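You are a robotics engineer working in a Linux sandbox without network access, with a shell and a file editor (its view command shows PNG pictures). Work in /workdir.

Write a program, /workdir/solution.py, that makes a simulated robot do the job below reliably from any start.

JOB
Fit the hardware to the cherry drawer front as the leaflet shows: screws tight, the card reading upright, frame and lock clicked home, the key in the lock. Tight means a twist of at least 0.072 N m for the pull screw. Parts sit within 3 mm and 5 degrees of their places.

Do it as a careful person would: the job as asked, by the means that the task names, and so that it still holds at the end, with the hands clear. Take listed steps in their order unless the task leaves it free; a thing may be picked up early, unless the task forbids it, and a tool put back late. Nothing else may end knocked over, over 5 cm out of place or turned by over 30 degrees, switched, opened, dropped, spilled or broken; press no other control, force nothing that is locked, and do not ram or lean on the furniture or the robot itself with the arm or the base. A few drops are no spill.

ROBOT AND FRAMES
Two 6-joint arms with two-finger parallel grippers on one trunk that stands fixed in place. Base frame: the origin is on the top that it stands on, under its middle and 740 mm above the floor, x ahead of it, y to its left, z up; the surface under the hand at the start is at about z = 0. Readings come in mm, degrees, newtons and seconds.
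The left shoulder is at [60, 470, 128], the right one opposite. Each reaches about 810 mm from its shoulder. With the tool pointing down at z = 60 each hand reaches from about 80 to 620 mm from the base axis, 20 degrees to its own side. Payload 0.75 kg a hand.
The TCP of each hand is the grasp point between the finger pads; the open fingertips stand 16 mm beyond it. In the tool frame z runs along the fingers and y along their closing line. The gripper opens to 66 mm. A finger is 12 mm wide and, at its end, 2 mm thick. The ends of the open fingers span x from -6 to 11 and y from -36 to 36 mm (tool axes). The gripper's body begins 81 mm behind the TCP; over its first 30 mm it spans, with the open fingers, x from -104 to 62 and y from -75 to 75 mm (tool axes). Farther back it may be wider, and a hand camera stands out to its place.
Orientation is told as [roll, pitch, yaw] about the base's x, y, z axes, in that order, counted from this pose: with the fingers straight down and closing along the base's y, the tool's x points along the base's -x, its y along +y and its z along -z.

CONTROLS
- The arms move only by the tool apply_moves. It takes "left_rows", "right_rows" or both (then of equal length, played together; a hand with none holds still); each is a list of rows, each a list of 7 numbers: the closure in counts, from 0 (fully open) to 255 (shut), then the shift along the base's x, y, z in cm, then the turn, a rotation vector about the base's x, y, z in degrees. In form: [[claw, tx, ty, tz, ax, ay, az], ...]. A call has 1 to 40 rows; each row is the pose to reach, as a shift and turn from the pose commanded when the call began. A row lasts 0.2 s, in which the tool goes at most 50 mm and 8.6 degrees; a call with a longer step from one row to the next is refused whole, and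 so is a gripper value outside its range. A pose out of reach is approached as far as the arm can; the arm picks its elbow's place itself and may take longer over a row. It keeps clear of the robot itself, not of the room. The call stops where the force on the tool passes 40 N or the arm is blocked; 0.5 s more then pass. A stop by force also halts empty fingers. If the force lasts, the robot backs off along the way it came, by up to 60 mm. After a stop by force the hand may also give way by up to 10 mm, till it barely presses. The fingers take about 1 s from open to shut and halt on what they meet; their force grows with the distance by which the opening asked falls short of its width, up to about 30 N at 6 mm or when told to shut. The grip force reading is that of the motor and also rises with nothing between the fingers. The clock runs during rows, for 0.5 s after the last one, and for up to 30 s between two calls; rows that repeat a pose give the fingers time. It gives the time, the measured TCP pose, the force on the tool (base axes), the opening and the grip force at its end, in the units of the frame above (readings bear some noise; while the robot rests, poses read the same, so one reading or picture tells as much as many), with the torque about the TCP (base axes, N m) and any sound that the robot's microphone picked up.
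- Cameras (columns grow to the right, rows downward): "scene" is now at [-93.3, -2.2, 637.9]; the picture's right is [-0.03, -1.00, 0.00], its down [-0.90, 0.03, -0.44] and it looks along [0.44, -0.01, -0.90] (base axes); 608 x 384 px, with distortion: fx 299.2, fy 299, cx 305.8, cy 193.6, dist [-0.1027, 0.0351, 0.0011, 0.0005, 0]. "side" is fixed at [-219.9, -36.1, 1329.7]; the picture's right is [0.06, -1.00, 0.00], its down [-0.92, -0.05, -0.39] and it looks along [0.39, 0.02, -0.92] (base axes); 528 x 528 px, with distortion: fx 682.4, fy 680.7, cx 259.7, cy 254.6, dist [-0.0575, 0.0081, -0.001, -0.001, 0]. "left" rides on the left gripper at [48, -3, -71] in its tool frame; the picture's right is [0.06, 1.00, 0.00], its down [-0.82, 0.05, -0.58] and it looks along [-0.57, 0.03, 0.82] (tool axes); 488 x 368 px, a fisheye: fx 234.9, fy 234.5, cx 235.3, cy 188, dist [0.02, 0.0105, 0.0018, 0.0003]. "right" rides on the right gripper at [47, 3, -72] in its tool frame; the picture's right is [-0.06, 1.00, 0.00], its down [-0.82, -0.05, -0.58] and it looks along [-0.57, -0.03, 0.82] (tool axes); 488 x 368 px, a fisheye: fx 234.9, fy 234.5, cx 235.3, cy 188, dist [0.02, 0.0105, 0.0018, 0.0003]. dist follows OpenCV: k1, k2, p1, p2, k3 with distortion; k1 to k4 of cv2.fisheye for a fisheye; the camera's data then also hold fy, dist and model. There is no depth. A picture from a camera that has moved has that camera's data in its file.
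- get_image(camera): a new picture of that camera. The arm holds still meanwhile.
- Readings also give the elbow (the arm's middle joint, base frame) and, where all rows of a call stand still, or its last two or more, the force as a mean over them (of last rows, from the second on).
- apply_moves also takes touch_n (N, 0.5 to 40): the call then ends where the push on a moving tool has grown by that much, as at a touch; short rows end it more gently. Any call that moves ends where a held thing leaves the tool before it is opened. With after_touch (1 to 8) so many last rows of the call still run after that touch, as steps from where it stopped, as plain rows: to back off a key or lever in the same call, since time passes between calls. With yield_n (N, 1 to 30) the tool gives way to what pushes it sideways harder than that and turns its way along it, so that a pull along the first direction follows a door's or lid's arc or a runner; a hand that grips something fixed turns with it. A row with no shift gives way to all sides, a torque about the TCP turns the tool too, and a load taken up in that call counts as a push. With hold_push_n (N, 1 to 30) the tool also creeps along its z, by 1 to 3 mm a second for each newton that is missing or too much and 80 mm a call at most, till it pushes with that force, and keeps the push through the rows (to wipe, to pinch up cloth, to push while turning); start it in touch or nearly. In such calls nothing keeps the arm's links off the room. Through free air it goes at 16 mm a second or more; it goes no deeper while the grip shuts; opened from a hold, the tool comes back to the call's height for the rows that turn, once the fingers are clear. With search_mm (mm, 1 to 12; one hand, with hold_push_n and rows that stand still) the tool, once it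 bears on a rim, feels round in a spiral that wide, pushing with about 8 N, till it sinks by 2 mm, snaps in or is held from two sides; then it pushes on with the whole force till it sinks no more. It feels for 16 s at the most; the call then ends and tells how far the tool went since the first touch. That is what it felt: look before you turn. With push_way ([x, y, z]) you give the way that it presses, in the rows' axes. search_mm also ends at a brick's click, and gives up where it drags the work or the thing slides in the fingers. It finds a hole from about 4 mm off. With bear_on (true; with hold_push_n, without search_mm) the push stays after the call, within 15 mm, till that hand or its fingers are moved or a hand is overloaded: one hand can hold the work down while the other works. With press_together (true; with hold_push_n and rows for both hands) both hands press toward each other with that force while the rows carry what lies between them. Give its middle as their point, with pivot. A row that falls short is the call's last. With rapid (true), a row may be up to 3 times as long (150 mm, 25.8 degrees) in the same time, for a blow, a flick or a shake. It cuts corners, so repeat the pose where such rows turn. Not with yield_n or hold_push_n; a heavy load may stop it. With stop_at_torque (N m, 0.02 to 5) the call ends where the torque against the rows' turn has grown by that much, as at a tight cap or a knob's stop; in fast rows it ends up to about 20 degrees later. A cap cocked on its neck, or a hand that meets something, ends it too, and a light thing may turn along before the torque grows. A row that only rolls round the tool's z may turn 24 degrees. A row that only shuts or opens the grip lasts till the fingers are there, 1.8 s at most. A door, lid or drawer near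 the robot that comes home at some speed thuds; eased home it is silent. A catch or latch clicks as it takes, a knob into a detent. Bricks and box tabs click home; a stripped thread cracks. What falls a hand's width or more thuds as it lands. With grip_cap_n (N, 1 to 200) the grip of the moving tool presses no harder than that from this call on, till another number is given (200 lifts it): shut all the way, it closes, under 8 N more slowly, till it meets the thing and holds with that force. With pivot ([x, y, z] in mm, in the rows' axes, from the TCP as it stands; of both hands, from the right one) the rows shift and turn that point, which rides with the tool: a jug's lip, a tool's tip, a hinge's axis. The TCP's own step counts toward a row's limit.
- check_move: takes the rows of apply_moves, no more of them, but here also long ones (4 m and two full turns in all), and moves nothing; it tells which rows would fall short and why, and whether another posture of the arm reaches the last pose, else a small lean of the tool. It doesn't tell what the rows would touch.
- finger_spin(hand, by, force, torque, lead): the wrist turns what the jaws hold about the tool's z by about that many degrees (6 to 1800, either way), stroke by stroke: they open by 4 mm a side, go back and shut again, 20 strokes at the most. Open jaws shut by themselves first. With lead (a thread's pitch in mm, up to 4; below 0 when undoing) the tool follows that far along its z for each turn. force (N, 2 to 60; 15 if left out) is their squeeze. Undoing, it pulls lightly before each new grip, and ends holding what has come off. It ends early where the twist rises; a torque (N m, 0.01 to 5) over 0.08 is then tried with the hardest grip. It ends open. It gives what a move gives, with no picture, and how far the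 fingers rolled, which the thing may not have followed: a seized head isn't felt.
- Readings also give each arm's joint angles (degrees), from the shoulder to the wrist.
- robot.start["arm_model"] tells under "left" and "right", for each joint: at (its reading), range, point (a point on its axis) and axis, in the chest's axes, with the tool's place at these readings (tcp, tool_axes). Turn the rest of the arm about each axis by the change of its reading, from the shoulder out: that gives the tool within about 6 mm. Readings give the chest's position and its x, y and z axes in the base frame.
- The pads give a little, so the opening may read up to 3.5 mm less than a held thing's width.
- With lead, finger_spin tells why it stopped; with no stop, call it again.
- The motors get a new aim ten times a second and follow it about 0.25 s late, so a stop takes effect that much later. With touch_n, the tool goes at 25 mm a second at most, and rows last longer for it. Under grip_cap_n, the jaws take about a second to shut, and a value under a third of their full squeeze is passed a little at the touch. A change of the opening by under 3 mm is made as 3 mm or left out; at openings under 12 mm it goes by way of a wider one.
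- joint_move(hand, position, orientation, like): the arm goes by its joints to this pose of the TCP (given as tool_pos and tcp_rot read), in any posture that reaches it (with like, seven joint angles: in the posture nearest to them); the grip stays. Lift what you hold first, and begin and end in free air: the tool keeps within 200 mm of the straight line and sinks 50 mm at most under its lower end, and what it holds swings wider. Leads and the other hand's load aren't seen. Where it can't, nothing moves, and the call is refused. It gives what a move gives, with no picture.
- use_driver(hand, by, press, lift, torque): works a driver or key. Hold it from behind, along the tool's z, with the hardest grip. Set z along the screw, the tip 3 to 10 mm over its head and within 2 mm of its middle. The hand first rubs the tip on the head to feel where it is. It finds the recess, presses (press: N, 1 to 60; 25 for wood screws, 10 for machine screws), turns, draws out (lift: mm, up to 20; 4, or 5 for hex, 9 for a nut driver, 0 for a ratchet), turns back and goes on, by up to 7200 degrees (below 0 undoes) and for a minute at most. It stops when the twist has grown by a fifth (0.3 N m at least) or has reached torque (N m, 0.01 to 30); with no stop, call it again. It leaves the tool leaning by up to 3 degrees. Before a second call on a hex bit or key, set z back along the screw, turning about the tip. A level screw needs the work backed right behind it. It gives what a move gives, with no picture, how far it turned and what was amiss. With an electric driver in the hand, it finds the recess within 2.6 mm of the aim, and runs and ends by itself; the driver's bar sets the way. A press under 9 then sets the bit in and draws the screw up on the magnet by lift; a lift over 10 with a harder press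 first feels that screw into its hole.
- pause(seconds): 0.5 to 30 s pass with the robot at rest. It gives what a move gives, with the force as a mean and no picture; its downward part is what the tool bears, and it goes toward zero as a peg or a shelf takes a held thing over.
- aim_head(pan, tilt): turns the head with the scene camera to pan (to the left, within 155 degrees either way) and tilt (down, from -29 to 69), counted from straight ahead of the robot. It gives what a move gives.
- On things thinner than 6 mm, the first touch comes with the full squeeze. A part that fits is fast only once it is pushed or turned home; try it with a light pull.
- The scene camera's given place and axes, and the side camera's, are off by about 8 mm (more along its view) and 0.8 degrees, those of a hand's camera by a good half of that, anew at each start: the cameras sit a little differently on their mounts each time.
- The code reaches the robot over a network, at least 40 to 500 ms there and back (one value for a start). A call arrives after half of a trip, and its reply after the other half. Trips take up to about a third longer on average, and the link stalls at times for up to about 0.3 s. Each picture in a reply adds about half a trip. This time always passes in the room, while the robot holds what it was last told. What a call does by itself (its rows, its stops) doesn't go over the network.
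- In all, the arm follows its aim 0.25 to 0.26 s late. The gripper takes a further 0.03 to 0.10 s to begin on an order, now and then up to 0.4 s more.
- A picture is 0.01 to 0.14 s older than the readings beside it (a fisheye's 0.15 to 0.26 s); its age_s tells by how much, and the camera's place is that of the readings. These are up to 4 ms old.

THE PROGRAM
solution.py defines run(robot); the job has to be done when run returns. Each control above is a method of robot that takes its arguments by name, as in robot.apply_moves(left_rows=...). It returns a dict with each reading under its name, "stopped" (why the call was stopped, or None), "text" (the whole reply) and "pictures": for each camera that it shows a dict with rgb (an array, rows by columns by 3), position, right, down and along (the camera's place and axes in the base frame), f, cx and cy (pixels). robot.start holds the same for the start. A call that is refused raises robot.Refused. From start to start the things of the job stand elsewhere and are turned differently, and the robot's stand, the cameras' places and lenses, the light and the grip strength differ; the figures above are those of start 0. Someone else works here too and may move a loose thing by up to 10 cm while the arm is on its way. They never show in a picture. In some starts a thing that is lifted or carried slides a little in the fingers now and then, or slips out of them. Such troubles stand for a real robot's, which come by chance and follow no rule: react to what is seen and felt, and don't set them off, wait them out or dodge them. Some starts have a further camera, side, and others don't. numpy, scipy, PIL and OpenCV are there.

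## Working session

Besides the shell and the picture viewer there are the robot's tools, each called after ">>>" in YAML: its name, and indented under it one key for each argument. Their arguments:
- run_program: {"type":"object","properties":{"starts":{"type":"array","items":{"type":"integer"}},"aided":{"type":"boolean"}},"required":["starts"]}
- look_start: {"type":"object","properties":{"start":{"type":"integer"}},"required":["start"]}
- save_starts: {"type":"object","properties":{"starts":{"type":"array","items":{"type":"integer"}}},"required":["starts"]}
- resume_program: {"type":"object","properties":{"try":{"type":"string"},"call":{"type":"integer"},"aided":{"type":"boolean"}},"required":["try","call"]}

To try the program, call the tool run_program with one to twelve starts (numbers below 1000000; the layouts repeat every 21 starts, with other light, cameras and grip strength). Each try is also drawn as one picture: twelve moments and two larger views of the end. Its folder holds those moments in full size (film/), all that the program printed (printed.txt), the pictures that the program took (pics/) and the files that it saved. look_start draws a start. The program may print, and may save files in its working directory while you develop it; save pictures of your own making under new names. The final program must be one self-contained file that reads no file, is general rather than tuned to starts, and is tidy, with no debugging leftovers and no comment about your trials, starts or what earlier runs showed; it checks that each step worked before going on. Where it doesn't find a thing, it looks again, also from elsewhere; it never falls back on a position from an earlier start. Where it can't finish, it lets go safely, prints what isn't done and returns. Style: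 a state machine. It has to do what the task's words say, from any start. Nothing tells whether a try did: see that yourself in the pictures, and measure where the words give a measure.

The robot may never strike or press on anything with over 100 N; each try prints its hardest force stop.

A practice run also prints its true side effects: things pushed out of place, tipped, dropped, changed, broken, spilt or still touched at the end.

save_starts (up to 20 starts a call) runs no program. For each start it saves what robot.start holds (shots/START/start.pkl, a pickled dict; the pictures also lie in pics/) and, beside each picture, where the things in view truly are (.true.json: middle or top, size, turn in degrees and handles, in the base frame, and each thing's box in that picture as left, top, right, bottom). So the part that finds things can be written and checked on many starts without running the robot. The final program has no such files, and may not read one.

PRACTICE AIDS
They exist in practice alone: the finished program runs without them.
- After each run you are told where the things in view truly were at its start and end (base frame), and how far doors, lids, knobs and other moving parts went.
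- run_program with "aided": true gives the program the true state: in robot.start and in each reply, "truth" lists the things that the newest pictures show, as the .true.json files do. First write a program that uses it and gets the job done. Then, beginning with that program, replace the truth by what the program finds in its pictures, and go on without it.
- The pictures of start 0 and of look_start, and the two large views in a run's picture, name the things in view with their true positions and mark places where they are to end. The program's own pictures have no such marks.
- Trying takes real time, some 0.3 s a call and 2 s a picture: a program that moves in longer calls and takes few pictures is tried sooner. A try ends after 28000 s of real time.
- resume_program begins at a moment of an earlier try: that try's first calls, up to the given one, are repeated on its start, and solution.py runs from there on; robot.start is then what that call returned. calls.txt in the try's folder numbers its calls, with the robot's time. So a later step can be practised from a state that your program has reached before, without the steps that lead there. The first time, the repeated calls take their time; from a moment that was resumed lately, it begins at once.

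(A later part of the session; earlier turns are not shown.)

```bash
cd /workdir && cat src/10_geom.py src/20_camera.py src/25_edges.py src/50_arm.py
```

```text
import math
from dataclasses import dataclass

import cv2
import numpy as np
from numpy.linalg import inv, norm

DOWN = np.diag([-1., 1., -1.])      # tool axes with the fingers straight down


# ---------------------------------------------------------------- geometry

def rotation(vec):
    """Rotation matrix of a rotation vector in degrees."""
    return cv2.Rodrigues(np.radians(np.asarray(vec, float)))[0]


def rotvec(R):
    """Rotation vector, in degrees, of a rotation matrix."""
    axis = np.array([R[2, 1] - R[1, 2], R[0, 2] - R[2, 0], R[1, 0] - R[0, 1]]) / 2
    angle = math.atan2(norm(axis), (np.trace(R) - 1) / 2)
    return np.degrees(axis * angle / max(norm(axis), 1e-12))


def pose(R=np.eye(3), t=(0, 0, 0)):
    T = np.eye(4)
    T[:3, :3], T[:3, 3] = R, t
    return T


def shift(x=0., y=0., z=0.):
    return pose(t=(x, y, z))


def planar(x, y, yaw=0., z=0.):
    return pose(rotation((0, 0, yaw)), (x, y, z))


def hand_down(x, y, z, yaw):
    return pose(rotation((0, 0, yaw)) @ DOWN, (x, y, z))


def apply(T, points):
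    return np.asarray(points, float) @ T[:3, :3].T + T[:3, 3]


def nudged(T, x):
    """T moved in its own axes by a shift x[:3] and a rotation vector x[3:]."""
    return T @ pose(rotation(x[3:6]), x[:3])


def heading(T):
    """Yaw of a thing lying flat, or of a hand pointing down."""
    return math.degrees(math.atan2(-T[0, 1], T[1, 1]))


def wrap(angle, period=360.):
    return (angle + period / 2) % period - period / 2


def blend(A, B, f):
    return pose(rotation(f * rotvec(B[:3, :3] @ A[:3, :3].T)) @ A[:3, :3], A[:3, 3] + f * (B[:3, 3] - A[:3, 3]))


# ---------------------------------------------------------------- pictures and edge fitting

class View:
    """One picture with its lens and its pose T in the base frame."""

    def __init__(self, picture):
        self.image = np.asarray(picture['rgb'], np.float32)
        u, _, vt = np.linalg.svd(np.array([picture['right'], picture['down'], picture['along']]).T)
        self.T = pose(u @ vt, picture['position'])
        self.focal = np.array([picture['f'], picture.get('fy', picture['f'])])
        self.centre = np.array([picture['cx'], picture['cy']])
        self.dist = np.array(picture.get('dist', np.zeros(5)))
        self.fisheye = picture.get('model') == 'fisheye'
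        self.hidden = np.zeros(self.image.shape[:2], np.uint8)
        if self.fisheye:
            self.hidden[:] = 1
            cv2.circle(self.hidden, tuple(int(c) for c in self.centre), int(1.12 * self.focal[0]), 0, -1)
        self.hidden[:3] = self.hidden[-3:] = self.hidden[:, :3] = self.hidden[:, -3:] = 1

    def pixels(self, T, points):
        """Pixels of points that are given in the frame T."""
        P, k = apply(inv(self.T) @ T, points), self.dist
        if self.fisheye:
            r = np.hypot(P[..., 0], P[..., 1]) + 1e-9
            angle = np.minimum(np.arctan2(r, P[..., 2]), 1.7)
            a2 = angle * angle
            gain = angle * (1 + a2 * (k[0] + a2 * (k[1] + a2 * (k[2] + a2 * k[3])))) / r
            return P[..., :2] * gain[..., None] * self.focal + self.centre
        x, y = np.moveaxis(P[..., :2] / np.maximum(P[..., 2:], 1), -1, 0)
        r2 = x * x + y * y
        gain = 1 + r2 * (k[0] + r2 * (k[1] + r2 * k[4]))
        bent = [x * gain + 2 * k[2] * x * y + k[3] * (r2 + 2 * x * x),
                y * gain + 2 * k[3] * x * y + k[2] * (r2 + 2 * y * y)]
        return np.stack(bent, -1) * self.focal + self.centre

    def sample(self, uv, image=None, mode=cv2.INTER_CUBIC):
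        """Values of the picture, or of an image of its size, at a table of pixels."""
        uv = np.clip(uv, -9, 9999).astype(np.float32)
        return cv2.remap(self.image if image is None else image, uv[..., 0], uv[..., 1], mode)

    def sees(self, uv):
        height, width = self.hidden.shape
        index = np.clip(np.round(uv), 0, (width - 1, height - 1)).astype(int)
        return self.hidden[index[..., 1], index[..., 0]] == 0

    def hide(self, T, corners, margin=3):
        """Leave out of all fits what a convex body with these corners covers."""
        corners = np.asarray(corners, float)
        f = np.linspace(0, 1, 9)[:, None, None, None]
        uv = self.pixels(T, (corners[:, None] * f + corners[None] * (1 - f)).reshape(-1, 3))
        hull = cv2.convexHull(np.round(uv).astype(np.int32))
        cv2.fillPoly(self.hidden, [hull], 1)
        cv2.polylines(self.hidden, [hull], True, 1, 2 * margin)

    def top_view(self, T, xs, ys, z):
        """The picture laid onto a level grid of the frame T (rows: xs), and where it is seen."""
        X, Y = np.meshgrid(xs, ys, indexing='ij')
        uv = self.pixels(T, np.stack([X, Y, np.full(X.shape, float(z))], -1))
        return self.sample(uv, mode=cv2.INTER_LINEAR), self.sees(uv)


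# An edge model is a table of points on outlines that run anticlockwise as seen from above:
# point (3), tangent (3), colour weights of inside less outside (3, all 0 for any step), and the side
# from which the edge is clean (INSIDE: the camera stands over its inner side).
ANY, DARK, BRIGHT, WARM = (0, 0, 0), (-.33, -.33, -.33), (.33, .33, .33), (.5, 0, -.5)
BRASS, NOT_BRASS, STEEL, BLUE = (.5, .4, -.4), (-.5, -.4, .4), (-.5, 0, .5), (0, 0, 1)
RED, PALE = (.5, -.5, -.3), (-.2, .5, .5)
BOTH, INSIDE, OUTSIDE = 0, 1, -1


def edges(points, tangents, colour, side):
    return np.c_[points, tangents, np.tile([*colour, side], (len(points), 1))]


def line(a, b, count, colour, side=BOTH):
    a, b = np.array(a, float), np.array(b, float)
    f = (np.arange(count)[:, None] + .5) / count
    return edges(a + (b - a) * (.03 + .94 * f), np.tile((b - a) / norm(b - a), (count, 1)), colour, side)


def rectangle(x, y, z, w, h, counts, colour, side=BOTH):
    corners = [(x + a * w / 2, y + b * h / 2, z) for a, b in ((-1, -1), (1, -1), (1, 1), (-1, 1))]
    return np.vstack([line(corners[i], corners[(i + 1) % 4], counts[i % 2], colour, side) for i in range(4)])


def circle(x, y, z, r, count, colour, side=BOTH, span=(0, 360)):
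    a = np.radians(span[0] + (span[1] - span[0]) * (np.arange(count) + .5) / count)
    return edges(np.c_[x + r * np.cos(a), y + r * np.sin(a), np.full(count, z)],
                 np.c_[-np.sin(a), np.cos(a), np.zeros(count)], colour, side)


def moved(T, model):
    return np.c_[apply(T, model[:, :3]), model[:, 3:6] @ T[:3, :3].T, model[:, 6:]]


def box(xs, ys, zs):
    return np.array([(x, y, z) for x in xs for y in ys for z in zs], float)


def project(view, T, model):
    """The part of a model that is clean from this view, its pixels and their outward normals."""
    toward = (inv(T) @ view.T)[:2, 3] - model[:, :2]
    inward = toward[:, 1] * model[:, 3] - toward[:, 0] * model[:, 4]
    model = model[inward * model[:, 9] >= 0]
    uv = view.pixels(T, model[:, :3])
    along = view.pixels(T, model[:, :3] + .1 * model[:, 3:6]) - uv
    along /= norm(along, axis=1)[:, None] + 1e-9
    return model, uv, np.c_[-along[:, 1], along[:, 0]]


def contrast(steps, model):
    """Strength of colour steps (..., point, 3) as each point's weights count it."""
    weights = model[:, 6:9]
    return np.where(weights.any(1), (steps * weights).sum(-1), norm(steps, axis=-1) / 1.7)


def find_edges(view, T, model, reach):
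    """Look across each model edge for the picture's edge: points, pixels found, normals, found or not."""
    model, uv, normals = project(view, T, model)
    seen = view.sees(uv)
    model, uv, normals = model[seen], uv[seen], normals[seen]
    if not len(model):
        return model[:, :3], uv, normals, np.zeros(0, bool)
    offsets = np.arange(-reach - 1.5, reach + 1.51, .5)
    across = uv + normals * offsets[:, None, None]
    profile = sum(view.sample(across + k * normals[:, ::-1] * (1, -1)) for k in (-1, 0, 1)) / 3
    strength = contrast(profile[:-2] - profile[2:], model)
    middle = strength[1:-1]
    peaks = np.where((middle >= strength[:-2]) & (middle > strength[2:]), middle, 0)
    peaks = peaks * np.exp(-.5 * (offsets[2:-2, None] / reach) ** 2)
    i, k = peaks.argmax(0), np.arange(len(model))
    a, b, c = strength[i, k], strength[i + 1, k], strength[i + 2, k]
    found = uv + normals * (offsets[i + 2] + .25 * (a - c) / np.minimum(a - 2 * b + c, -1e-6))[:, None]
    return model[:, :3], found, normals, (peaks.max(0) > 4) & view.sees(found)


def fit(pairs, T, spread, reaches=(5, 3, 2, 1.5)):
    """Fit the pose T to (view, model) pairs; spread is how far it may be off in x, y, z and their turns.
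    Returns the pose and the share of the model's visible points that lie on the picture's edges."""
    x, prior = np.zeros(6), np.diag(1 / np.square(np.array(spread, float)))
    for reach in reaches:
        found = [(view, *find_edges(view, nudged(T, x), model, reach)) for view, model in pairs]
        good = np.concatenate([f[4] for f in found])
        if good.sum() < 6:
            return T, 0.

        def misses(x):
            return np.concatenate([((v.pixels(nudged(T, x), P) - uv) * n).sum(1) for v, P, uv, n, _ in found])[good]

        for _ in range(4):
            miss = misses(x)
            J = np.stack([(misses(x + step) - miss) / .02 for step in np.eye(6) * .02], 1)
            weights = 1 / (1 + (miss / max(reach / 4, .4)) ** 2) / max(reach / 3, .6) ** 2
            x = x - np.linalg.solve(J.T * weights @ J + prior, J.T * weights @ miss + prior @ x)
    return nudged(T, x), float((abs(misses(x)) < .9).sum() / len(good))


def spaced(limit, step):
    count = int(round(limit / step))
    return np.arange(-count, count + 1) * float(step)


def search(pairs, T, xs, ys, zs=(0,), yaws=(0,), blur=2.5):
    """Try all these shifts and turns of T, and return the one whose edges match best."""
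    shifts, best = box(xs, ys, zs), (-np.inf, T)
    smooth = [cv2.GaussianBlur(view.image, (0, 0), blur) for view, _ in pairs]
    for yaw in yaws:
        turned, score = T @ planar(0, 0, yaw), 0
        for (view, model), image in zip(pairs, smooth):
            model, _, normals = project(view, turned, model)
            uv = view.pixels(turned, model[:, :3] + shifts[:, None])
            inner, outer = (view.sample(uv + s * blur * normals, image, cv2.INTER_LINEAR) for s in (-1, 1))
            score = score + (np.tanh(contrast(inner - outer, model) / 25) * view.sees(uv)).sum(1)
        if score.max() > best[0]:
            best = (score.max(), turned @ shift(*shifts[score.argmax()]))
    return best[1]


# ---------------------------------------------------------------- arms

JOINTS = [0, 1, 3, 4, 5, 6]                     # the readings' third joint is fixed
STIFFNESS = np.array([1.9, 2.6, 4.3, .6, 1.6, .3])      # N m for each degree by which a joint trails its aim
PLAY = np.array([.18, .95, .44, .17, .25, .14])          # degrees by which friction lets it trail
PLAY_OUT = np.array([0, .002, .0003, 0, 0, 0])          # how that grows for each mm of reach beyond 400
DROOP = np.array([0, -.003, 0, 0, 0, 0])                # degrees that the arm's own weight takes, for each mm
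TRUST = np.array([.15, .4, .3, .3, .16, .3])             # weight of a torque reading against the aim as commanded
SHIFTS = box(*[spaced(.8, .1)] * 3)
WRIST = (0, 0, -200)                                    # the wrist's centre in tool axes


class Trouble(Exception):
    """A step did not work."""


class Arm:
    """One arm: its kinematics, its newest readings and its moves."""

    def __init__(self, robot, side):
        model, chest = robot.start['arm_model'][side], np.array(robot.start['chest position'])
        self.robot, self.side, self.claw, self.sounds = robot, side, 0, ''
        self.zero = np.array(model['at'])[JOINTS]
        self.points = np.array(model['point'])[JOINTS] + chest
        self.axes = np.array(model['axis'])[JOINTS]
        self.axes /= norm(self.axes, axis=1)[:, None]
        u, _, vt = np.linalg.svd(np.array(model['tool_axes']).T)
        self.tool = pose(u @ vt, model['tcp'] + chest)
        self.shoulder = self.points[0, :2]
        self.point = np.zeros(3)    # the point that is steered, in tool axes
        self.load = 0.              # newtons that the hand carries
        self.read(robot.start)
        self.eye = inv(self.T) @ View(robot.start['pictures'][side]).T      # the camera in tool axes

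    def read(self, reply):
        roll, pitch, yaw = reply[self.side + '_tcp_rot']
        R = rotation((0, 0, yaw)) @ rotation((0, pitch, 0)) @ rotation((roll, 0, 0)) @ DOWN
        self.T = pose(R, reply[self.side + '_tool_pos'])
        self.q = self.solve(self.T, np.array(reply[self.side + '_joint angles'])[JOINTS])
        self.width = reply[self.side + '_grip_width']
        self.reply = reply
        self.sounds += reply.get('heard') or ''
        force = reply.get(self.side + '_mean force', reply[self.side + '_contact_force'])
        self.aim = self.q + self.droop(self.T) - self.give(self.q, WRIST, force, reply[self.side + '_moment'])

    def forward(self, q):
        """The tool's pose at these joint angles, and its change for a degree of each."""
        T, axes, points = np.eye(4), [], []
        for axis, point, angle in zip(self.axes, self.points, q - self.zero):
            axes.append(T[:3, :3] @ axis)
            points.append(apply(T, point))
            R = rotation(axis * angle)
            T = T @ pose(R, point - R @ point)
        T = T @ self.tool
        return T, np.vstack([np.radians(np.cross(axes, T[:3, 3] - points)).T, np.transpose(axes)])

    def rates(self, q, point):
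        """How a point of the tool shifts, and how the tool turns, for a degree of each joint."""
        T, J = self.forward(q)
        return J[:3] + np.radians(np.cross(J[3:].T, T[:3, :3] @ point)).T, J[3:]

    def give(self, q, point, force, moment=(0, 0, 0)):
        """By how many degrees the joints give under a force at a point of the tool."""
        shifts, turns = self.rates(q, point)
        return (np.degrees(shifts.T @ force) / 1000 + turns.T @ moment) / STIFFNESS

    def solve(self, goal, q):
        for _ in range(15):
            T, J = self.forward(q)
            error = np.r_[goal[:3, 3] - T[:3, 3], rotvec(goal[:3, :3] @ T[:3, :3].T)]
            if norm(error) < .01:
                break
            step = np.linalg.solve(J.T @ J + 1e-4 * np.eye(6), J.T @ error)
            q = q + step / max(1, abs(step).max() / 20)
        return q

    def reach(self, T):
        return norm(apply(T, WRIST)[:2] - self.shoulder)

    def bearing(self, T):
        x, y = apply(T, WRIST)[:2] - self.shoulder
        return math.degrees(math.atan2(y, x))

    def spare(self, T):
        """How much farther out the hand could go at this height."""
        return math.sqrt(max(606 ** 2 - (apply(T, WRIST)[2] - 128) ** 2, 0)) - self.reach(T)

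    def spin(self, T):
        """The last joint's angle for a hand that points down at T."""
        return wrap(heading(T) - self.bearing(T))

    def stretch(self, A, B, step):
        """Poses from A to B, slow at both ends, turning the way that the last joint can."""
        turn = wrap(heading(B) - heading(A))
        turn += 360 * round((self.spin(B) - self.spin(A) - turn) / 360)
        level = pose(rotation((0, 0, -turn)) @ B[:3, :3], B[:3, 3])
        count = int(1.5 * max(norm(B[:3, 3] - A[:3, 3]) / step, abs(turn) / 7.5,
                              norm(rotvec(level[:3, :3] @ A[:3, :3].T)) / 5)) + 2
        poses = []
        for f in np.arange(1, count + 1) / count:
            f = f * f * (3 - 2 * f)
            T = blend(A, level, f)
            poses.append(pose(rotation((0, 0, turn * f)) @ T[:3, :3], T[:3, 3]))
        return poses

    def droop(self, T):
        return DROOP * self.reach(T)

    def band(self, q, T):
        """The middle and half the width of the range in which aims, counted from q, leave the joints at rest."""
        sag = self.give(q, WRIST, (0, 0, -self.load - .5))
        return self.droop(T) - sag, PLAY + PLAY_OUT * (self.reach(T) - 400) + abs(sag) / 5

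    def aims(self, poses):
        """What to command so that the tool follows these poses: each joint is led by its friction's
        share, and eased back at the end so that it stays put."""
        q, lead, aims = self.q, np.zeros(6), []
        for T in poses:
            ahead = self.solve(T, q)
            middle, half = self.band(ahead, T)
            q, lead = ahead, np.clip(lead + 8 * (ahead - q), -.8 * half, .8 * half)
            aims.append(self.forward(q + middle + lead)[0])
        return aims + [aims[-1], self.forward(q + middle)[0]]

    def go(self, *goals, step=36):
        poses = [self.T]
        for goal in goals:
            poses += self.stretch(poses[-1], goal, step)
        self.send(self.aims(poses[1:]))

    def send(self, aims):
        if play({self: aims}):
            raise Trouble(f'the {self.side} arm was stopped: {self.reply["stopped"]}')

    def nudge(self, move, free=False):
        """Move the working point straight by a few mm. Rows that turn are followed coarsely, so these only
        shift: each is the shift that, by the joints' play, brings the point nearest to its way.
        In free air, the outcome also tells where the aims lie."""
        middle, half = self.band(self.q, self.T)
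        rates, way = self.rates(self.q, self.point)[0], inv(self.forward(self.q)[1])[:, :3]
        start, aim, turned = self.q, self.aim - middle - self.q, np.zeros(6)

        def eased():
            return np.linalg.lstsq(way / half[:, None], (turned - aim) / half, rcond=None)[0]

        count = int(norm(move) / 3) + 1
        rows = [eased()]
        for f in np.r_[[.3 / norm(move)] if norm(move) > 1.5 else [], np.arange(1, count + 1) / count]:
            row = rows[-1]
            for size in (10, 1):
                tries = row + SHIFTS * size
                strain = aim + tries @ way.T - turned
                turns = strain - np.clip(strain, -.9 * half, .9 * half)
                cost = (np.square((turned + turns) @ rates.T - f * np.asarray(move)).sum(1)
                        + 4 * np.square(turns[:, 1]) + .006 * np.square(strain / half).sum(1))
                row = tries[cost.argmin()]
            turned = turned + turns[cost.argmin()]
            rows.append(row)
        rows = rows[1:] + [rows[-1]] * 2 + [eased()] * 2
        expected = self.aim + way @ rows[-1]
        self.send([shift(*row) @ self.forward(self.aim)[0] for row in rows])
        if free:
            expected += .25 * (self.q - start - turned)
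        self.aim = expected + TRUST * (self.aim - expected)

    def push(self, goal, force, rows=4, hold=3):
        """Go toward a near pose while the working point presses straight down with this force."""
        q = self.solve(goal, self.q)
        middle, half = self.band(q, goal)
        strain = self.give(q, self.point, (0, 0, -force))
        aim = q + middle + strain + np.clip(4 * (strain + q - self.q), -half, half) * (force > 0)
        self.send([self.forward(self.aim + (aim - self.aim) * min(1, (i + 1) / rows))[0] for i in range(rows + hold)])

    def reaches(self, goal):
        """Whether the arm can come down to this pose without meeting the robot."""
        way = self.stretch(self.T, shift(z=120) @ goal, 100)[::-3][::-1] + [goal]
        reply = self.robot.check_move(**{self.side + '_rows': self.rows(self.forward(self.aim)[0], way)})
        return 'last pose' not in reply['text']

    def rows(self, start, poses):
        return [[self.claw, *((T[:3, 3] - start[:3, 3]) / 10).tolist(), *rotvec(T[:3, :3] @ start[:3, :3].T).tolist()]
                for T in poses]

    def miss(self, goal):
        """How far the working point has to go for the hand to stand at this pose."""
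        return apply(goal, self.point) - apply(self.T, self.point)

    def correct(self, goal, within, height):
        """Nudge away those parts of the miss (outward, sideways, up) that are too large. True if there were any."""
        axes = rotation((0, 0, self.bearing(self.T)))
        error = self.miss(goal) @ axes
        error *= abs(error) > (within, within, height)
        if error.any():
            self.nudge(axes @ error, free=True)
        return error.any()

    def settle(self, goal, within=.6, height=1., tries=5, lean=.9):
        """Correct the hand's pose till its readings are near the goal."""
        for _ in range(tries):
            if norm(self.miss(goal)) > 9 or norm(rotvec(goal[:3, :3] @ self.T[:3, :3].T)) > lean:
                self.go(goal, step=12)
            elif not self.correct(goal, within, height):
                break

    def aim_claw(self, width):
        """Set the opening for the moves to come."""
        self.claw = int(np.clip(round((66 - width) / .259), 0, 255))

    def grip(self, width, **options):
        self.aim_claw(width)
        play({self: [self.forward(self.aim)[0]] * 2}, **options)

    def picture(self):
        reply = self.robot.get_image(camera=self.side)
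        self.sounds += reply.get('heard') or ''
        view = View(reply['pictures'][self.side])
        view.T = self.T @ self.eye
        return view

    def look(self, view=None):
        """A picture from the hand's camera, with the fingers left out."""
        view = view or self.picture()
        for body in finger_bodies(self.width):
            view.hide(self.T, body, 2)
        return view

    def calibrate(self):
        """Find how the camera really sits on the hand, from the fingers at two openings."""
        pairs = []
        for width in (66, 42):
            self.grip(width)
            view = self.picture()
            view.T = self.eye
            pairs.append((view, finger_edges(self.width)))
        T = search(pairs, np.eye(4), spaced(20, 2), spaced(16, 2), spaced(24, 3), blur=3)
        T, match = fit(pairs, T, (10, 10, 10, .4, .4, .4), (8, 5, 3, 2, 1.5))
        if match < .6:
            raise Trouble(f'the {self.side} camera does not show the fingers clearly')
        self.eye = inv(T) @ self.eye

    def vantage(self, point, yaw, height):
        """A hand pose, this high over a point, from which the camera sees it clear of the fingers."""
        T = hand_down(*point[:2], point[2] + height, yaw) @ shift((height + 71) * .3 - 48)
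        T[:2, 3] -= (T[:2, 3] - self.shoulder) / self.reach(T) * max(0, 30 - self.spare(T))
        return T


def play(aims, **options):
    """Send lists of poses, counted from each arm's present aim, as rows. Returns why it was stopped."""
    last = {arm: arm.forward(arm.aim)[0] for arm in aims}
    length = max(len(poses) for poses in aims.values())
    for start in range(0, length, 40):
        rows = {}
        for arm, poses in aims.items():
            part = (poses + [poses[-1]] * length)[start:min(start + 40, length)]
            rows[arm.side + '_rows'], last[arm] = arm.rows(last[arm], part), part[-1]
        reply = arm.robot.apply_moves(**rows, **options)
        for arm in aims:
            arm.read(reply)
        if reply['stopped']:
            return reply['stopped']
    return None
```

```bash
cd /workdir && cat src/30_survey.py src/40_models.py src/45_parts.py src/60_turn.py dev/wrap.py build.py dev/lib.py dev/lg.py dev/show.py
```

```text
# ---------------------------------------------------------------- finding things by colour

# Colours as log(R/B), log(R/G) and log brightness, each less that of the mat.
COLOURS = {'mat': (0, 0, 0), 'cherry': (1.11, .61, .1), 'walnut': (.73, .36, -.23), 'white': (.5, .25, .8),
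           'tan': (1.07, .44, .2), 'brass': (1.6, .45, .3), 'red': (1.65, 1.2, 0), 'black': (.47, .24, -1.1)}


def frame_of(colour, z, w, h, band, x=0):
    """Four patches that surround a w by h rectangle."""
    return [(colour, .25, z, x, s * (h + band) / 2, w, band) for s in (-1, 1)] + \
           [(colour, .25, z, x + s * (w + band) / 2, 0, band, h) for s in (-1, 1)]


# How each thing looks from above: patches of (colour, weight, height, x, y, width, depth).
LOOKS = {
    'front': [('cherry', 1, 19, 0, 0, 340, 144), ('cherry', -.08, 19, 115, 32, 18, 18)]
    + [(c, -w, *r) for c, w, *r in frame_of('cherry', 19, 340, 144, 12)],
    'board': [('walnut', 1, 16, 0, 0, 190, 240), ('white', .15, 27, 0, -26, 150, 28)]
    + [(c, -w, *r) for c, w, *r in frame_of('walnut', 16, 190, 240, 12)],
    'screws': [('tan', 1, 30, 0, 0, 50, 80), ('white', -1, 30, 0, 0, 50, 80)]
    + [(c, -w, *r) for c, w, *r in frame_of('tan', 30, 62, 92, 12)],
    'card': [('white', .6, 32, 0, -5, 76, 28), ('red', .6, 32, 0, 14, 76, 10)]
    + [(c, -w, *r) for c, w, *r in frame_of('white', 32, 80, 42, 12)],
    'driver': [('red', .3, 220, 0, 0, 36, 36), ('red', .3, 110, 0, 0, 30, 30), ('brass', .2, 180, 84, 0, 20, 20),
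               ('brass', .2, 120, 84, 0, 16, 16), ('tan', .5, 70, 42, 0, 190, 70)]
    + [(c, -w / 2, *r) for c, w, *r in frame_of('red', 226, 46, 46, 12) + frame_of('tan', 70, 190, 70, 12, 42)],
}


def tint(rgb):
    logs = np.log(np.maximum(rgb, 0) + 8)
    return np.stack([logs[..., 0] - logs[..., 2], logs[..., 0] - logs[..., 1], logs.mean(-1)], -1)


def mat_tint(view):
    """The colour of the mat in this picture: the bluest part of the working area."""
    rgb, seen = view.top_view(np.eye(4), np.arange(80, 480, 4.), np.arange(-560, 560, 4.), 0)
    tints = tint(rgb)[seen]
    return np.median(tints[tints[:, 0] < np.percentile(tints[:, 0], 35)], 0)


def colour_maps(view, mat):
    """For each known colour, how surely each pixel has it."""
    metric = np.array([[1 / .2, -.5 / .05, 0], [0, 1 / .05, 0], [0, 0, 1 / .35]])
    tints = (tint(view.image) - mat) @ metric
    far = np.stack([((tints - np.array(c) @ metric) ** 2).sum(-1) for c in COLOURS.values()])
    near = np.exp(-.5 * (far - far.min(0))).astype(np.float32)
    return dict(zip(COLOURS, near / near.sum(0)))


def spot(view, maps, patches, area=(70, 580, -520, 520), cell=4., yaws=range(-180, 180, 5)):
    """The place and turn at which these patches best match the picture, and how well."""
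    xs, ys = np.arange(area[0], area[1], cell), np.arange(area[2], area[3], cell)
    X, Y = np.meshgrid(xs, ys, indexing='ij')
    layers = {}
    for colour, _, z, *_ in patches:
        uv = view.pixels(np.eye(4), np.stack([X, Y, np.full(X.shape, float(z))], -1))
        layers[colour, z] = view.sample(uv, maps[colour], cv2.INTER_LINEAR) * view.sees(uv)
    half = int(max(math.hypot(abs(x) + w / 2, abs(y) + h / 2) for *_, x, y, w, h in patches) / cell) + 1
    grid = np.stack(np.meshgrid(*[np.arange(-half, half + 1) * cell] * 2, indexing='ij'), -1)
    best = (-np.inf, None)
    for yaw in yaws:
        local = grid @ rotation((0, 0, yaw))[:2, :2]
        kernels = dict.fromkeys(layers, 0)
        for colour, weight, z, x, y, w, h in patches:
            inside = np.clip((np.array([w, h]) / 2 - abs(local - (x, y))) / cell + .5, 0, 1).prod(-1)
            kernels[colour, z] = kernels[colour, z] + weight * inside / inside.sum()
        score = sum(cv2.filter2D(layers[k], -1, kernels[k], borderType=cv2.BORDER_CONSTANT) for k in layers)
        i, j = np.unravel_index(score.argmax(), score.shape)
        if score[i, j] > best[0]:
            best = (float(score[i, j]), planar(xs[i], ys[j], yaw))
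    return best


# ---------------------------------------------------------------- shapes (mm)

TIP = 16            # the fingertips stand this far beyond the TCP
TOP = 19            # face of the drawer front; its frame has x toward the lock and y toward its top edge
FOOT = TOP + 7      # top of the fitted pull's feet
PULL_ROW, CARD_ROW, LOCK_X, SCREW_X = -34, 32, 115, 60


def finger_edges(width):
    parts = []
    for s in (-1, 1):
        y = s * (width / 2 - .06)
        near, far, outer = np.array([4.83, y, TIP]), np.array([-4.83, y, TIP]), np.array([4.83, y + s * 1.92, TIP])
        for a, b, count in ((near, far, 8), (far, far + 40 * np.array([-.369, s * .103, -1]), 20),
                            (outer + 25 * np.array([.199, s * .431, -1]), outer, 14)):
            parts.append(line(*(a, b)[::s], count, DARK))
    return np.vstack(parts)


def finger_bodies(width):
    """Corners of convex bodies that hold the fingers, in tool axes."""
    slices = ((TIP, -5, 5, 0, 2), (-14, -16, 11, 3, 15), (-45, -28, 20, 5, 38), (-75, -34, 26, 5, 55))
    rings = [[box((x0, x1), (s * (width / 2 + y0), s * (width / 2 + y1)), (z,)) for z, x0, x1, y0, y1 in slices]
             for s in (-1, 1)]
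    return [np.vstack(r[i:i + 2]) for r in rings for i in range(3)]


def front_edges(fitted=()):
    """The drawer front's outline, those of its holes and recesses that are still open, and of what is fitted."""
    parts = [rectangle(0, 0, TOP, 340.3, 144.2, (56, 20), WARM)]
    if 'plate' not in fitted:
        parts += [rectangle(0, PULL_ROW, TOP, 151.9, 30.2, (16, 6), DARK, INSIDE)]
        parts += [circle(s * SCREW_X, PULL_ROW, TOP - 1.4, 5.2, 14, DARK) for s in (-1, 1)]
    if 'pull' in fitted:
        parts += [rectangle(0, PULL_ROW, TOP + 3, 149.5, 27.6, (30, 8), ANY, INSIDE)]
    if 'card' not in fitted:
        parts += [rectangle(0, CARD_ROW, TOP - .4, 78.1, 40, (12, 8), DARK, INSIDE)]
    if 'frame' not in fitted:
        parts += [circle(s * 47, CARD_ROW, TOP, 2.5, 10, DARK) for s in (-1, 1)]
    if 'ring' not in fitted:
        parts += [circle(LOCK_X, CARD_ROW, TOP, 15.9, 20, DARK, INSIDE)]
        parts += [circle(LOCK_X, CARD_ROW, TOP - 1.4, 9.6, 7, DARK, BOTH, (a - 50, a + 50)) for a in (0, 180)]
        parts += [line((LOCK_X + s * 4, CARD_ROW + s * 8.1, TOP - 1.4), (LOCK_X - s * 4, CARD_ROW + s * 8.1, TOP - 1.4),
                       4, DARK) for s in (-1, 1)]
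    else:
        parts += [circle(LOCK_X, CARD_ROW, TOP + 2.6, 15.05, 30, BRASS, INSIDE)]
    return np.vstack(parts)


def grasp(x, z, yaw=0, lean=0):
    """A hand pose with the fingertips at (x, 0, z), leaning toward its camera's side."""
    return planar(x, 0, yaw, z) @ pose(rotation((0, -lean, 0)) @ DOWN) @ shift(z=-TIP)


def sides(profile, colour):
    """The outline of a round upright thing as seen from -x; the profile lists (r0, z0, r1, z1, points)."""
    return np.vstack([line(*((0, s * r0, z0), (0, s * r1, z1))[::-s], count, colour)
                      for r0, z0, r1, z1, count in profile for s in (-1, 1)])


def drum(*rings):
    """Corners of a round body with these (radius, height) rings."""
    return np.vstack([circle(0, 0, z, r, 10, ANY)[:, :3] for r, z in rings])


@dataclass
class Part:
    """A piece of hardware. Its frame lies in the middle of the face that it rests on when fitted."""
    stand: str                  # what it is kept on
    rest: np.ndarray            # its pose there
    home: np.ndarray            # its pose on the front
    entry: float                # how far it goes into its hole or recess
    width: float                # between the fingers
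    grasps: list                # hand poses, each with what it costs
    body: np.ndarray            # corners of its hull
    edges: np.ndarray           # what shows of it from above
    turn: float = .4            # how far it may be turned as it enters
    shank: np.ndarray = None    # what shows of it in the hand, if that differs
    hole: np.ndarray = None     # the opening in another part that it goes into, in its own frame
    loose: tuple = (1, 1.5, .15, .7, .7, 2)     # how far it may shift and turn as the fingers close


def screw(side):
    return Part('screws', shift(0, 20 * side, 21), planar(SCREW_X * side, PULL_ROW, 90 + 90 * side, FOOT - 13), 13, 8.8,
                [(grasp(0, 16, 0, lean), lean / 2) for lean in (10, 20, 30)], drum((2.5, 0), (4.4, 18), (4.4, 22)),
                np.vstack([circle(0, 0, 21.2, 4.4, 14, ANY, BOTH, (-100, 100)),
                           circle(0, 0, 18, 4.4, 10, ANY, BOTH, (110, 250)), circle(0, 0, 22, 2.7, 14, ANY)]), 180,
                np.vstack([sides([(2.5, 1, 2.5, 10, 10)], STEEL), circle(0, 0, .3, 2.25, 10, BLUE, BOTH, (115, 245)),
                           circle(0, 0, 22, 2.65, 16, DARK)]),
                circle(0, 0, 13, 3.05, 28, DARK), (1.2, 1.2, .15, 4, 3, .01))


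SLOT = rectangle(0, 0, 0, 7.5, 2.5, (6, 3), DARK)
PARTS = {
    'plate': Part('board', shift(0, -26, 24), shift(0, PULL_ROW, TOP - 1.4), 1.4, 28, [(grasp(-16, 0), 0)],
                  box((-75, 75), (-14, 14), (0, 3)),
                  np.vstack([rectangle(0, 0, 3, 149.7, 27.8, (30, 8), ANY, INSIDE)]
                            + [circle(s * SCREW_X, 0, 3, 5.5, 14, ANY) for s in (-1, 1)])),
    'pull': Part('board', shift(0, 90, 16), shift(0, PULL_ROW, FOOT - 4), 6, 11, [(grasp(-8, 22), 0)],
                 box((-70, 70), (-9, 9), (-6, 36)),
                 np.vstack([circle(-SCREW_X, 0, 4, 3.05, 12, ANY)]
                           + [line((s * 69.4, -s * 8.4, 4), (s * 69.4, s * 8.4, 4), 8, ANY, INSIDE) for s in (-1, 1)]
                           + [line(*((a, s * 8.4, 4), (b, s * 8.4, 4))[::-s], count, ANY, INSIDE)
                              for s in (-1, 1) for a, b, count in ((-69.4, -36, 12), (60, 69.4, 4))]
                           + [line((s * 32, s * 5.5, 30.5), (-s * 32, s * 5.5, 30.5), 14, ANY) for s in (-1, 1)])),
    'near screw': screw(-1),
    'far screw': screw(1),
    'card': Part('card', shift(z=30), shift(0, CARD_ROW, TOP - 2.5), 2.5, 38,
                 [(grasp(x, abs(lean) / 14 - .9, yaw, lean), max(-lean, 1.5 * lean) / 2 + abs(x) / 4)
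                  for x in (-24, -12, 0, 12, 24) for yaw in (0, 180) for lean in (-30, -20, -10, 0, 10, 20)],
                 box((-38, 38), (-19, 19), (0, 2)),
                 np.vstack([line((-38, -19, 2), (38, -19, 2), 20, BRIGHT, INSIDE),
                            line((38, 8.4, 2), (-38, 8.4, 2), 20, PALE),
                            line((38, -19, 2), (38, 8, 2), 10, BRIGHT, INSIDE),
                            line((-38, 8, 2), (-38, -19, 2), 10, BRIGHT, INSIDE)]), .3),
    'frame': Part('board', shift(0, 35, 16), shift(0, CARD_ROW, TOP), 7, 48, [(grasp(0, 1.2), 0)],
                  box((-52, 52), (-24, 24), (-7, 6)),
                  np.vstack([rectangle(0, 0, 5.4, 102.7, 47.4, (22, 12), ANY, INSIDE),
                             rectangle(0, 0, 5.4, 72, 32.4, (14, 8), ANY, OUTSIDE)])),
    'ring': Part('board', shift(0, -85, 24), shift(LOCK_X, CARD_ROW, TOP - 1.4), 1.4, 30, [(grasp(0, 1.2), 0)],
                 drum((15.5, 0), (15.5, 4)),
                 np.vstack([circle(0, 0, 4, 15.05, 36, BRASS), circle(0, 0, 4, 9.8, 24, NOT_BRASS)]), 180),
    'lock': Part('board', shift(-60, -85, 22), shift(LOCK_X, CARD_ROW, TOP + 2.6), 18, 24, [(grasp(0, -2), 0)],
                 drum((10, -18), (12.5, 0), (12.5, 6)),
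                 np.vstack([circle(0, 0, 4.6, 12, 20, ANY, INSIDE), moved(shift(z=6), SLOT)]), 1.5),
    'key': Part('board', shift(60, -85, 3), shift(LOCK_X, CARD_ROW, TOP + 8.6 - 18), 18, 6, [(grasp(0, 25, 0, 20), 0)],
                np.vstack([box((-3.5, 3.5), (-1, 1), (0,)), box((-11, 11), (-3, 3), (30, 44))]),
                np.vstack([line((-3.5, -1, 0), (-3.5, -1, 12), 8, BRASS), line((-3.5, 1, 12), (-3.5, 1, 0), 8, BRASS),
                           line((-3.5, .5, 0), (-3.5, -.5, 0), 4, BRASS)]), 1.5, hole=moved(shift(z=18), SLOT)),
}
STEPS = ['plate', 'pull', 'near screw', 'far screw', 'tightening', 'card', 'frame', 'ring', 'lock', 'key']
CARD_GRIP = 6       # newtons; a harder grip buckles it
SNAP_SPAN = {'frame': 38, 'lock': 9}        # opening of the fingers that press these parts home


def quartered(*parts):
    return np.vstack([moved(planar(0, 0, yaw), part) for yaw in (0, 90, 180, 270) for part in parts])


# The electric screwdriver's frame lies in the tip of its bit.
DRIVER_REST, DRIVER_GRASP = shift(z=6), pose(rotation((0, 0, 90)) @ DOWN, (0, 0, 164))
DRIVER_WIDTH, DRIVER_WEIGHT = 42, 3.4
DRIVER_CAP = quartered(line((1.25, -1.25, 220), (5.25, -1.25, 220), 3, PALE),
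                       line((5.25, -1.25, 220), (5.25, 1.25, 220), 2, PALE),
                       line((5.25, 1.25, 220), (1.25, 1.25, 220), 3, PALE),
                       line((20.75, -16, 216.6), (20.75, 16, 216.6), 10, RED, INSIDE))
DRIVER_FACE = np.vstack([line(*((s * 20, -19.6, z), (s * 20, -19.6, z + 58))[::s], 14, RED)
                         for s in (-1, 1) for z in (94, 152)]
                        + [line((x, -18.4, 88), (x + 7, -18.4, 88), 5, RED) for x in (-12, 5)])
DRIVER_BIT = sides([(1.2, 1.5, 3.1, 8, 6), (3.25, 10, 3.25, 45, 20), (3.25, 45, 3.25, 84, 10),
                    (7.5, 87.5, 14.5, 94.5, 8)], ANY)
DRIVER_BODIES = box((-21, 21), (-21, 21), (86, 220)), box((-5, 5), (-32, 0), (96, 108))
SEATED, DRIVEN = FOOT + 6.3, FOOT + 1.2     # heights of the bit in a standing screw and in a tight one

# Balls (x, y, z, radius) that hold the two screwdrivers, in their stand's frame.
UPRIGHTS = np.array([(0, 0, z, 26) for z in range(100, 225, 20)] + [(84, 0, z, 16) for z in range(110, 195, 20)])


def block_edges(x, w, h, z, counts):
    """A wooden block's outline: its top's far edges and its foot's near ones."""
    return np.vstack([rectangle(x, 0, z, w, h, counts, WARM, INSIDE), rectangle(x, 0, 0, w, h, counts, WARM, OUTSIDE)])


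STANDS = {'board': rectangle(0, 0, 16, 190, 240, (26, 32), (.4, 0, -.6), INSIDE),
          'screws': block_edges(0, 50, 80, 30, (14, 18)),
          'card': block_edges(0, 80, 60, 22, (14, 12)),
          'driver': block_edges(42, 190, 70, 70, (30, 12))}


def stand_edges(stand, gone=()):
    """A stand's outline and those of the parts that are still on it."""
    return np.vstack([STANDS[stand]] + [moved(part.rest, part.edges) for name, part in PARTS.items()
                                        if part.stand == stand and name not in (*gone, 'key')])


# ---------------------------------------------------------------- planning the front's turn

# Footprints (x, y, width, depth) of what stands round the front.
FOOTPRINTS = {'board': (0, 0, 190, 240), 'screws': (0, 0, 50, 80), 'card': (0, 0, 80, 60), 'driver': (42, 0, 190, 70)}
TRUNK_RADIUS = 62
PUSH_POINTS = {'left': (-110, 78), 'right': (95, -78)}      # where the fingers push, in the front's frame


def on_front(states, point):
    """Where a point of the front lies for front states (..., [x, y, yaw])."""
    c, s = np.cos(np.radians(states[..., 2])), np.sin(np.radians(states[..., 2]))
    return states[..., :2] + np.stack([c * point[0] - s * point[1], s * point[0] + c * point[1]], -1)


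def overreach(states, left, right):
    """How far the worst of the front's working points lies beyond easy reach of the arm that serves it."""
    needs = ((left, (LOCK_X, CARD_ROW), 555), (left, (0, PULL_ROW), 550), (right, (0, CARD_ROW), 560),
             (right, (SCREW_X, PULL_ROW), 500), (right, (-SCREW_X, PULL_ROW), 500))
    return np.max([norm(on_front(states, p) - arm.shoulder, axis=-1) - limit for arm, p, limit in needs], 0)


def plan_turn(places, left, right):
    """The best way to swing the front's lock end forward between two fingers that push its long sides.
    While it turns they can also shift it sideways. Returns its states [x, y, yaw] along the way."""
    start = np.array([*places['front'][:2, 3], heading(places['front'])])
    rim = [apply(places[name], rectangle(x, y, 0, w, h, (w // 14, h // 14), ANY)[:, :3])
           for name, (x, y, w, h) in FOOTPRINTS.items() if name in places]
    rim = np.vstack(rim + [circle(0, 0, 0, TRUNK_RADIUS, 16, ANY)[:, :3]])[:, :2]
    drifts = np.repeat(box(*[spaced(100, 25)] * 3), 6, axis=1)
    best = (np.inf, None)
    for goal in np.arange(max(start[2] + 6, -24), max(start[2] + 7, 13), 6):
        yaws = np.linspace(start[2], goal, 19)
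        sideways = np.radians((yaws[1:] + yaws[:-1]) / 2)
        steps = drifts[..., None] * np.c_[-np.sin(sideways), np.cos(sideways)] * np.radians(yaws[1] - yaws[0])
        centres = start[:2] + np.cumsum(np.concatenate([0 * steps[:, :1], steps], 1), 1)
        states = np.concatenate([centres, np.broadcast_to(yaws[:, None], (len(centres), 19, 1))], -1)
        away = rim - centres[:, :, None]
        c, s = np.cos(np.radians(yaws))[:, None], np.sin(np.radians(yaws))[:, None]
        gap = np.maximum(abs(c * away[..., 0] + s * away[..., 1]) - 170, abs(c * away[..., 1] - s * away[..., 0]) - 72)
        hands = {arm: on_front(states, PUSH_POINTS[arm.side]) for arm in (left, right)}
        cost = (overreach(states[:, -1], left, right) + .5 * np.maximum(14 - gap.min(-1), 0).sum(-1)
                + .02 * abs(drifts).mean(-1)
                + sum(np.maximum(norm(p - arm.shoulder, axis=-1) - 570, 0).max(-1) for arm, p in hands.items())
                + np.maximum(115 - norm(hands[right] - places['driver'][:2, 3], axis=-1), 0).max(-1))
        if cost.min() < best[0]:
            best = (cost.min(), states[cost.argmin()])
    return best[1]


# ================= dev wrapper (never in the final program)
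import pickle,glob,os,traceback,time
np.set_printoptions(precision=2,suppress=True,linewidth=160)
class Spy:
    def __init__(s,r): s.r=r; s.start=r.start; s.Refused=r.Refused; s.n=0; s.t=r.start.get('time_s',0); s.truth={}; s.log=open('log.txt','w'); s.rep=open('replies.pkl','wb'); s.last=[]
    def __getattr__(s,k):
        f=getattr(s.r,k)
        def g(**kw):
            o=f(**kw); s.n+=1; s.t=o.get('time_s',s.t)
            s.last=o.get('truth') or []
            pickle.dump((s.n,k,kw,{a:b for a,b in o.items() if a not in('pictures','text')}),s.rep); s.rep.flush()
            for t in o.get('truth') or []:
                if isinstance(t,dict): s.truth[t['name']]=t
            extra=[l for l in o.get('text','').split('\n') if not l.startswith(('time_s','left_','right_','chest','head pan','left joints','right joints','taken','truth'))]
            hs=[h for h in('left','right') if h+'_rows' in kw or kw.get('hand')==h]
            s.log.write(f"{s.n} {s.t} {k} {[(a,b) for a,b in kw.items() if 'rows' not in a]} "+' '.join(f"{h[0]} {o.get(h+'_tool_pos')} {o.get(h+'_tcp_rot')} F{o.get(h+'_contact_force')} w{o.get(h+'_grip_width')} g{o.get(h+'_grasp_force')}" for h in hs)+f" {o.get('stopped') or ''} {extra if extra else ''}\n"); s.log.flush()
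            return o
        return g
SPY=None; NF=[0]
_print=print
def print(*a):
    t=' '.join(str(x) for x in a); SPY.log.write('> '+t+'\n'); SPY.log.flush()
    if t[:1].isupper(): _print(t)
_fit=fit
def fit(pairs,T,spread,*a,**k):
    T2,m=_fit(pairs,T,spread,*a,**k); NF[0]+=1; v,M=pairs[-1]
    who=sys._getframe(1).f_code.co_name
    SPY.log.write(f"   fit{NF[0]} {who} match {m:.2f} d {(inv(T)@T2)[:3,3]} {rotvec((inv(T)@T2)[:3,:3])} at {T2[:3,3]} yaw {heading(T2):.2f} tilt {np.degrees(T2[:2,2])}\n")
    pickle.dump((who,[(dict(v.__dict__,image=v.image.astype(np.uint8)),M) for v,M in pairs],T,spread,T2,m),open(f'fit{NF[0]:03d}.pkl','wb'))
    return T2,m
import sys
def _state(j):
    return {k:({a:b for a,b in v.__dict__.items() if a!='robot'} if isinstance(v,Arm) else v) for k,v in j.__dict__.items() if k!='robot'}
_step=Job.step
def _st(j,state):
    SPY.log.write(f'=== {state} {getattr(j,"name",None)} after call {SPY.n} t={SPY.t}\n'); pickle.dump((state,SPY.t,SPY.n,_state(j)),open(f'state_{SPY.n:04d}.pkl','wb'))
    if state in STOP or f'{state}:{getattr(j,"name",0)}' in STOP: return 'end'
    try: return _step(j,state)
    except Trouble as e:
        if hasattr(j,'recover'): raise
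        print('TROUBLE',state,j.name,str(e)[:110])
        a=j.arm; v=a.look(); fit([(v,front_edges())],j.places['front'],NEAR); SPY.get_image(camera='scene')
        print('truth',[(t['name'],t['centre'],t.get('yaw'),t.get('tilt')) for t in SPY.last if 'yaw' in t and j.name.split()[-1] in t['name']])
        if j.name not in('card','frame','ring','lock','key'): return 'end'
        a.grip(66,grip_cap_n=200); a.go(shift(z=max(120-a.T[2,3],5))@a.T); j.done.append(j.name); return 'choose'
Job.step=_st
def run(robot):
    try: _run(robot)
    except Exception as e: SPY.log.write('EXC '+traceback.format_exc()); _print('EXC',repr(e)[:200]); SPY.log.close()
def _run(robot):
    global SPY
    SPY=Spy(robot); t=robot.start.get('time_s',0); t0=time.time()
    if RESUME and t>0:
        state,_,n,d=pickle.loads(RESUME); SPY.n=n
        j=Job.__new__(Job); j.robot=SPY
        for k,v in d.items():
            if k in('left','right'):
                a=Arm.__new__(Arm); a.point=np.zeros(3); a.load=0.; a.__dict__.update(v); a.robot=SPY; v=a
            setattr(j,k,v)
        for a in(j.left,j.right): a.read(SPY.pause(seconds=.5))
        exec(PATCH)
        j.run(FIRST or state)
    else:
        j=Job(SPY); exec(PATCH); j.run()
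    SPY.log.write('real %.0f s\n'%(time.time()-t0)); SPY.log.close()
"""build.py [final] | [stop=a,b] [resume=runs/x/state_NNNN.pkl] [first=state] [extra=file] [patch=code]"""
import sys,glob
a=dict((x.split('=',1)+[''])[:2] for x in sys.argv[1:])
s=''.join(open(f).read() for f in sorted(glob.glob('/workdir/src/*.py')))
if 'final' not in a:
    if 'extra' in a: s+='\n'+open(a['extra']).read()
    s+='\nSTOP=%r; FIRST=%r; PATCH=%r; RESUME=%r\n'%(a.get('stop','').split(','),a.get('first'),a.get('patch',''),open(a['resume'],'rb').read() if 'resume' in a else None)+open('/workdir/dev/wrap.py').read()
open('/workdir/solution.py','w').write(s); compile(s,'solution.py','exec')
import sys,pickle,time,glob,os; sys.path.insert(0,'/workdir/dev')
from mont import mont
exec(''.join(open(f).read() for f in sorted(glob.glob('/workdir/src/*.py'))))
np.set_printoptions(precision=2,suppress=True,linewidth=170)
def rundir(r): r=(str(r)+'.*').split('.'); return sorted(glob.glob(f'/workdir/runs/{int(r[0]):03d}_start{r[1]}'))[0]
def loadfit(r,n):
    who,ps,T,spread,T2,m=pickle.load(open(f'{rundir(r)}/fit{n:03d}.pkl','rb')); pairs=[]
    for d,M in ps:
        v=View.__new__(View); v.__dict__.update(d); v.image=v.image.astype(np.float32); pairs.append((v,M))
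    return pairs,T,spread,T2,m
def draw(v,T,M,sc=1.5,gamma=1,mask=True):
    im=(255*(v.image/255)**gamma).astype(np.uint8)
    im=cv2.resize(im,None,fx=sc,fy=sc,interpolation=cv2.INTER_CUBIC)
    if mask:
        c,_=cv2.findContours(cv2.resize(v.hidden,None,fx=sc,fy=sc,interpolation=0),cv2.RETR_LIST,cv2.CHAIN_APPROX_NONE); cv2.drawContours(im,c,-1,(0,200,255),1)
    if M is not None:
        P,uv,n,ok=find_edges(v,T,M,1.5)
        if len(P):
            p=v.pixels(T,P); ok=ok&(abs(((p-uv)*n).sum(1))<.9)
            for q,o in zip((p+.5)*sc-.5,ok): cv2.circle(im,(int(round(q[0])),int(round(q[1]))),1,(0,255,0) if o else (255,0,255),-1)
    return im
def crop(im,c,w,h,sc):
    x,y=int(c[0]*sc),int(c[1]*sc); w=int(w*sc);h=int(h*sc)
    return np.pad(im,((h,h),(w,w),(0,0)))[y+h//2:y+h//2+h,x+w//2:x+w//2+w]
from scipy.optimize import least_squares
def dims(views,make,p0,sd=1.5,spread=(3,3,3,1,1,1),verbose=True,reaches=(4,3,2,1.5,1.5)):
    """views: [(view,T)], make(p,i)->edge model; joint fit of named dims and poses"""
    names=list(p0); p=np.array([p0[k] for k in names],float); n=len(p); x=np.r_[p,np.zeros(6*len(views))]
    D=lambda x:dict(zip(names,x[:n]))
    for reach in reaches:
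        obs=[]
        for i,(v,T) in enumerate(views):
            M=make(D(x),i); Ti=nudged(T,x[n+6*i:n+6*i+6]); P,uv,nr,ok=find_edges(v,Ti,M,reach)
            idx=np.array([np.argmin(norm(M[:,:3]-q,axis=1)) for q in P[ok]],int); obs.append((idx,uv[ok],nr[ok]))
        def res(x):
            r=[((v.pixels(nudged(T,x[n+6*i:n+6*i+6]),make(D(x),i)[idx,:3])-uv)*nr).sum(1) for i,((v,T),(idx,uv,nr)) in enumerate(zip(views,obs))]
            return np.r_[np.concatenate(r),.3*(x[:n]-p)/sd,.3*x[n:]/np.tile(spread,len(views))]
        s=least_squares(res,x,loss='cauchy',f_scale=.4); x=s.x
    e=np.sqrt(np.diag(inv(s.jac.T@s.jac)))*.3
    if verbose: print({k:'%.2f±%.2f'%(a,b) for k,a,b in zip(names,x,e)},'med',np.median(abs(s.fun)).round(2))
    return D(x),[nudged(T,x[n+6*i:n+6*i+6]) for i,(v,T) in enumerate(views)]

def replies(r,start='*'):
    f=open(glob.glob(f'/workdir/runs/{int(r):03d}_start{start}')[0]+'/replies.pkl','rb'); out=[]
    while True:
        try: out.append(pickle.load(f))
        except EOFError: return out
"""lg.py run [start=N] [part=name] [from=call] [to=call] [all=1|2] : compact log"""
import sys,glob,re
a=dict(x.split('=') for x in sys.argv[2:])
for d in sorted(glob.glob(f"/workdir/runs/{int(sys.argv[1]):03d}_start{a.get('start','*')}")):
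  n=0; part=''; out=[]; print('#####',d[-12:])
  for l in open(d+'/log.txt'):
    m=re.match(r'(\d+) ',l)
    if m: n=int(m[1])
    if l.startswith('==='): part=l
    if not int(a.get('from',0))<=n<=int(a.get('to',1e9)) or not re.search(a.get('part',''),part): continue
    l=l.rstrip()
    if 'get_image' in l: continue
    if l.startswith('   fit'):
        w=l.split()
        if a.get('all')=='2': print(re.sub(r' +',' ',l))
        else: print(f' {w[0][3:]}:{w[3].lstrip("0")}',end='')
        continue
    if m and 'all' not in a and not re.search(r"g-?[\d.]+ +\S",l) and re.search('apply_moves|aim_head|pause',l): continue
    if l.startswith('> held') and 'all' not in a and 'held' not in a: continue
    if l.startswith('  ') and 'tb' not in a: continue
    l=re.sub(r'(\.\d)\d+',r'\1',l) if l[0]=='>' else l
    print(re.sub(r' +',' ',l.replace('apply_moves','mv').replace(', ',' ').replace('after call ','@'))[:int(a.get('w',260))])
"""show.py run n n n ... [sc=1] [cols=3] [crop=x,y,w,h] [raw=1] [g=gamma]"""
from lib import *
a=dict(x.split('=') for x in sys.argv[1:] if '=' in x); ns=[x for x in sys.argv[1:] if '=' not in x]; sc=float(a.get('sc',1)); ims=[]; lab=[]
for n in ns[1:]:
    r,n=n.split(':') if ':' in n else (ns[0],n)
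    pairs,T,sp,T2,m=loadfit(r,int(n)); v,M=pairs[-1]; im=draw(v,T2,None if 'raw' in a else M,sc,float(a.get('g',1)),'raw' not in a)
    if 'crop' in a: x,y,w,h=map(float,a['crop'].split(',')); im=crop(im,(x,y),w,h,sc)
    ims.append(im); lab.append('%s:%s %.2f'%(r,n,m))
mont(ims,int(a.get('cols',3)),labels=lab)
```

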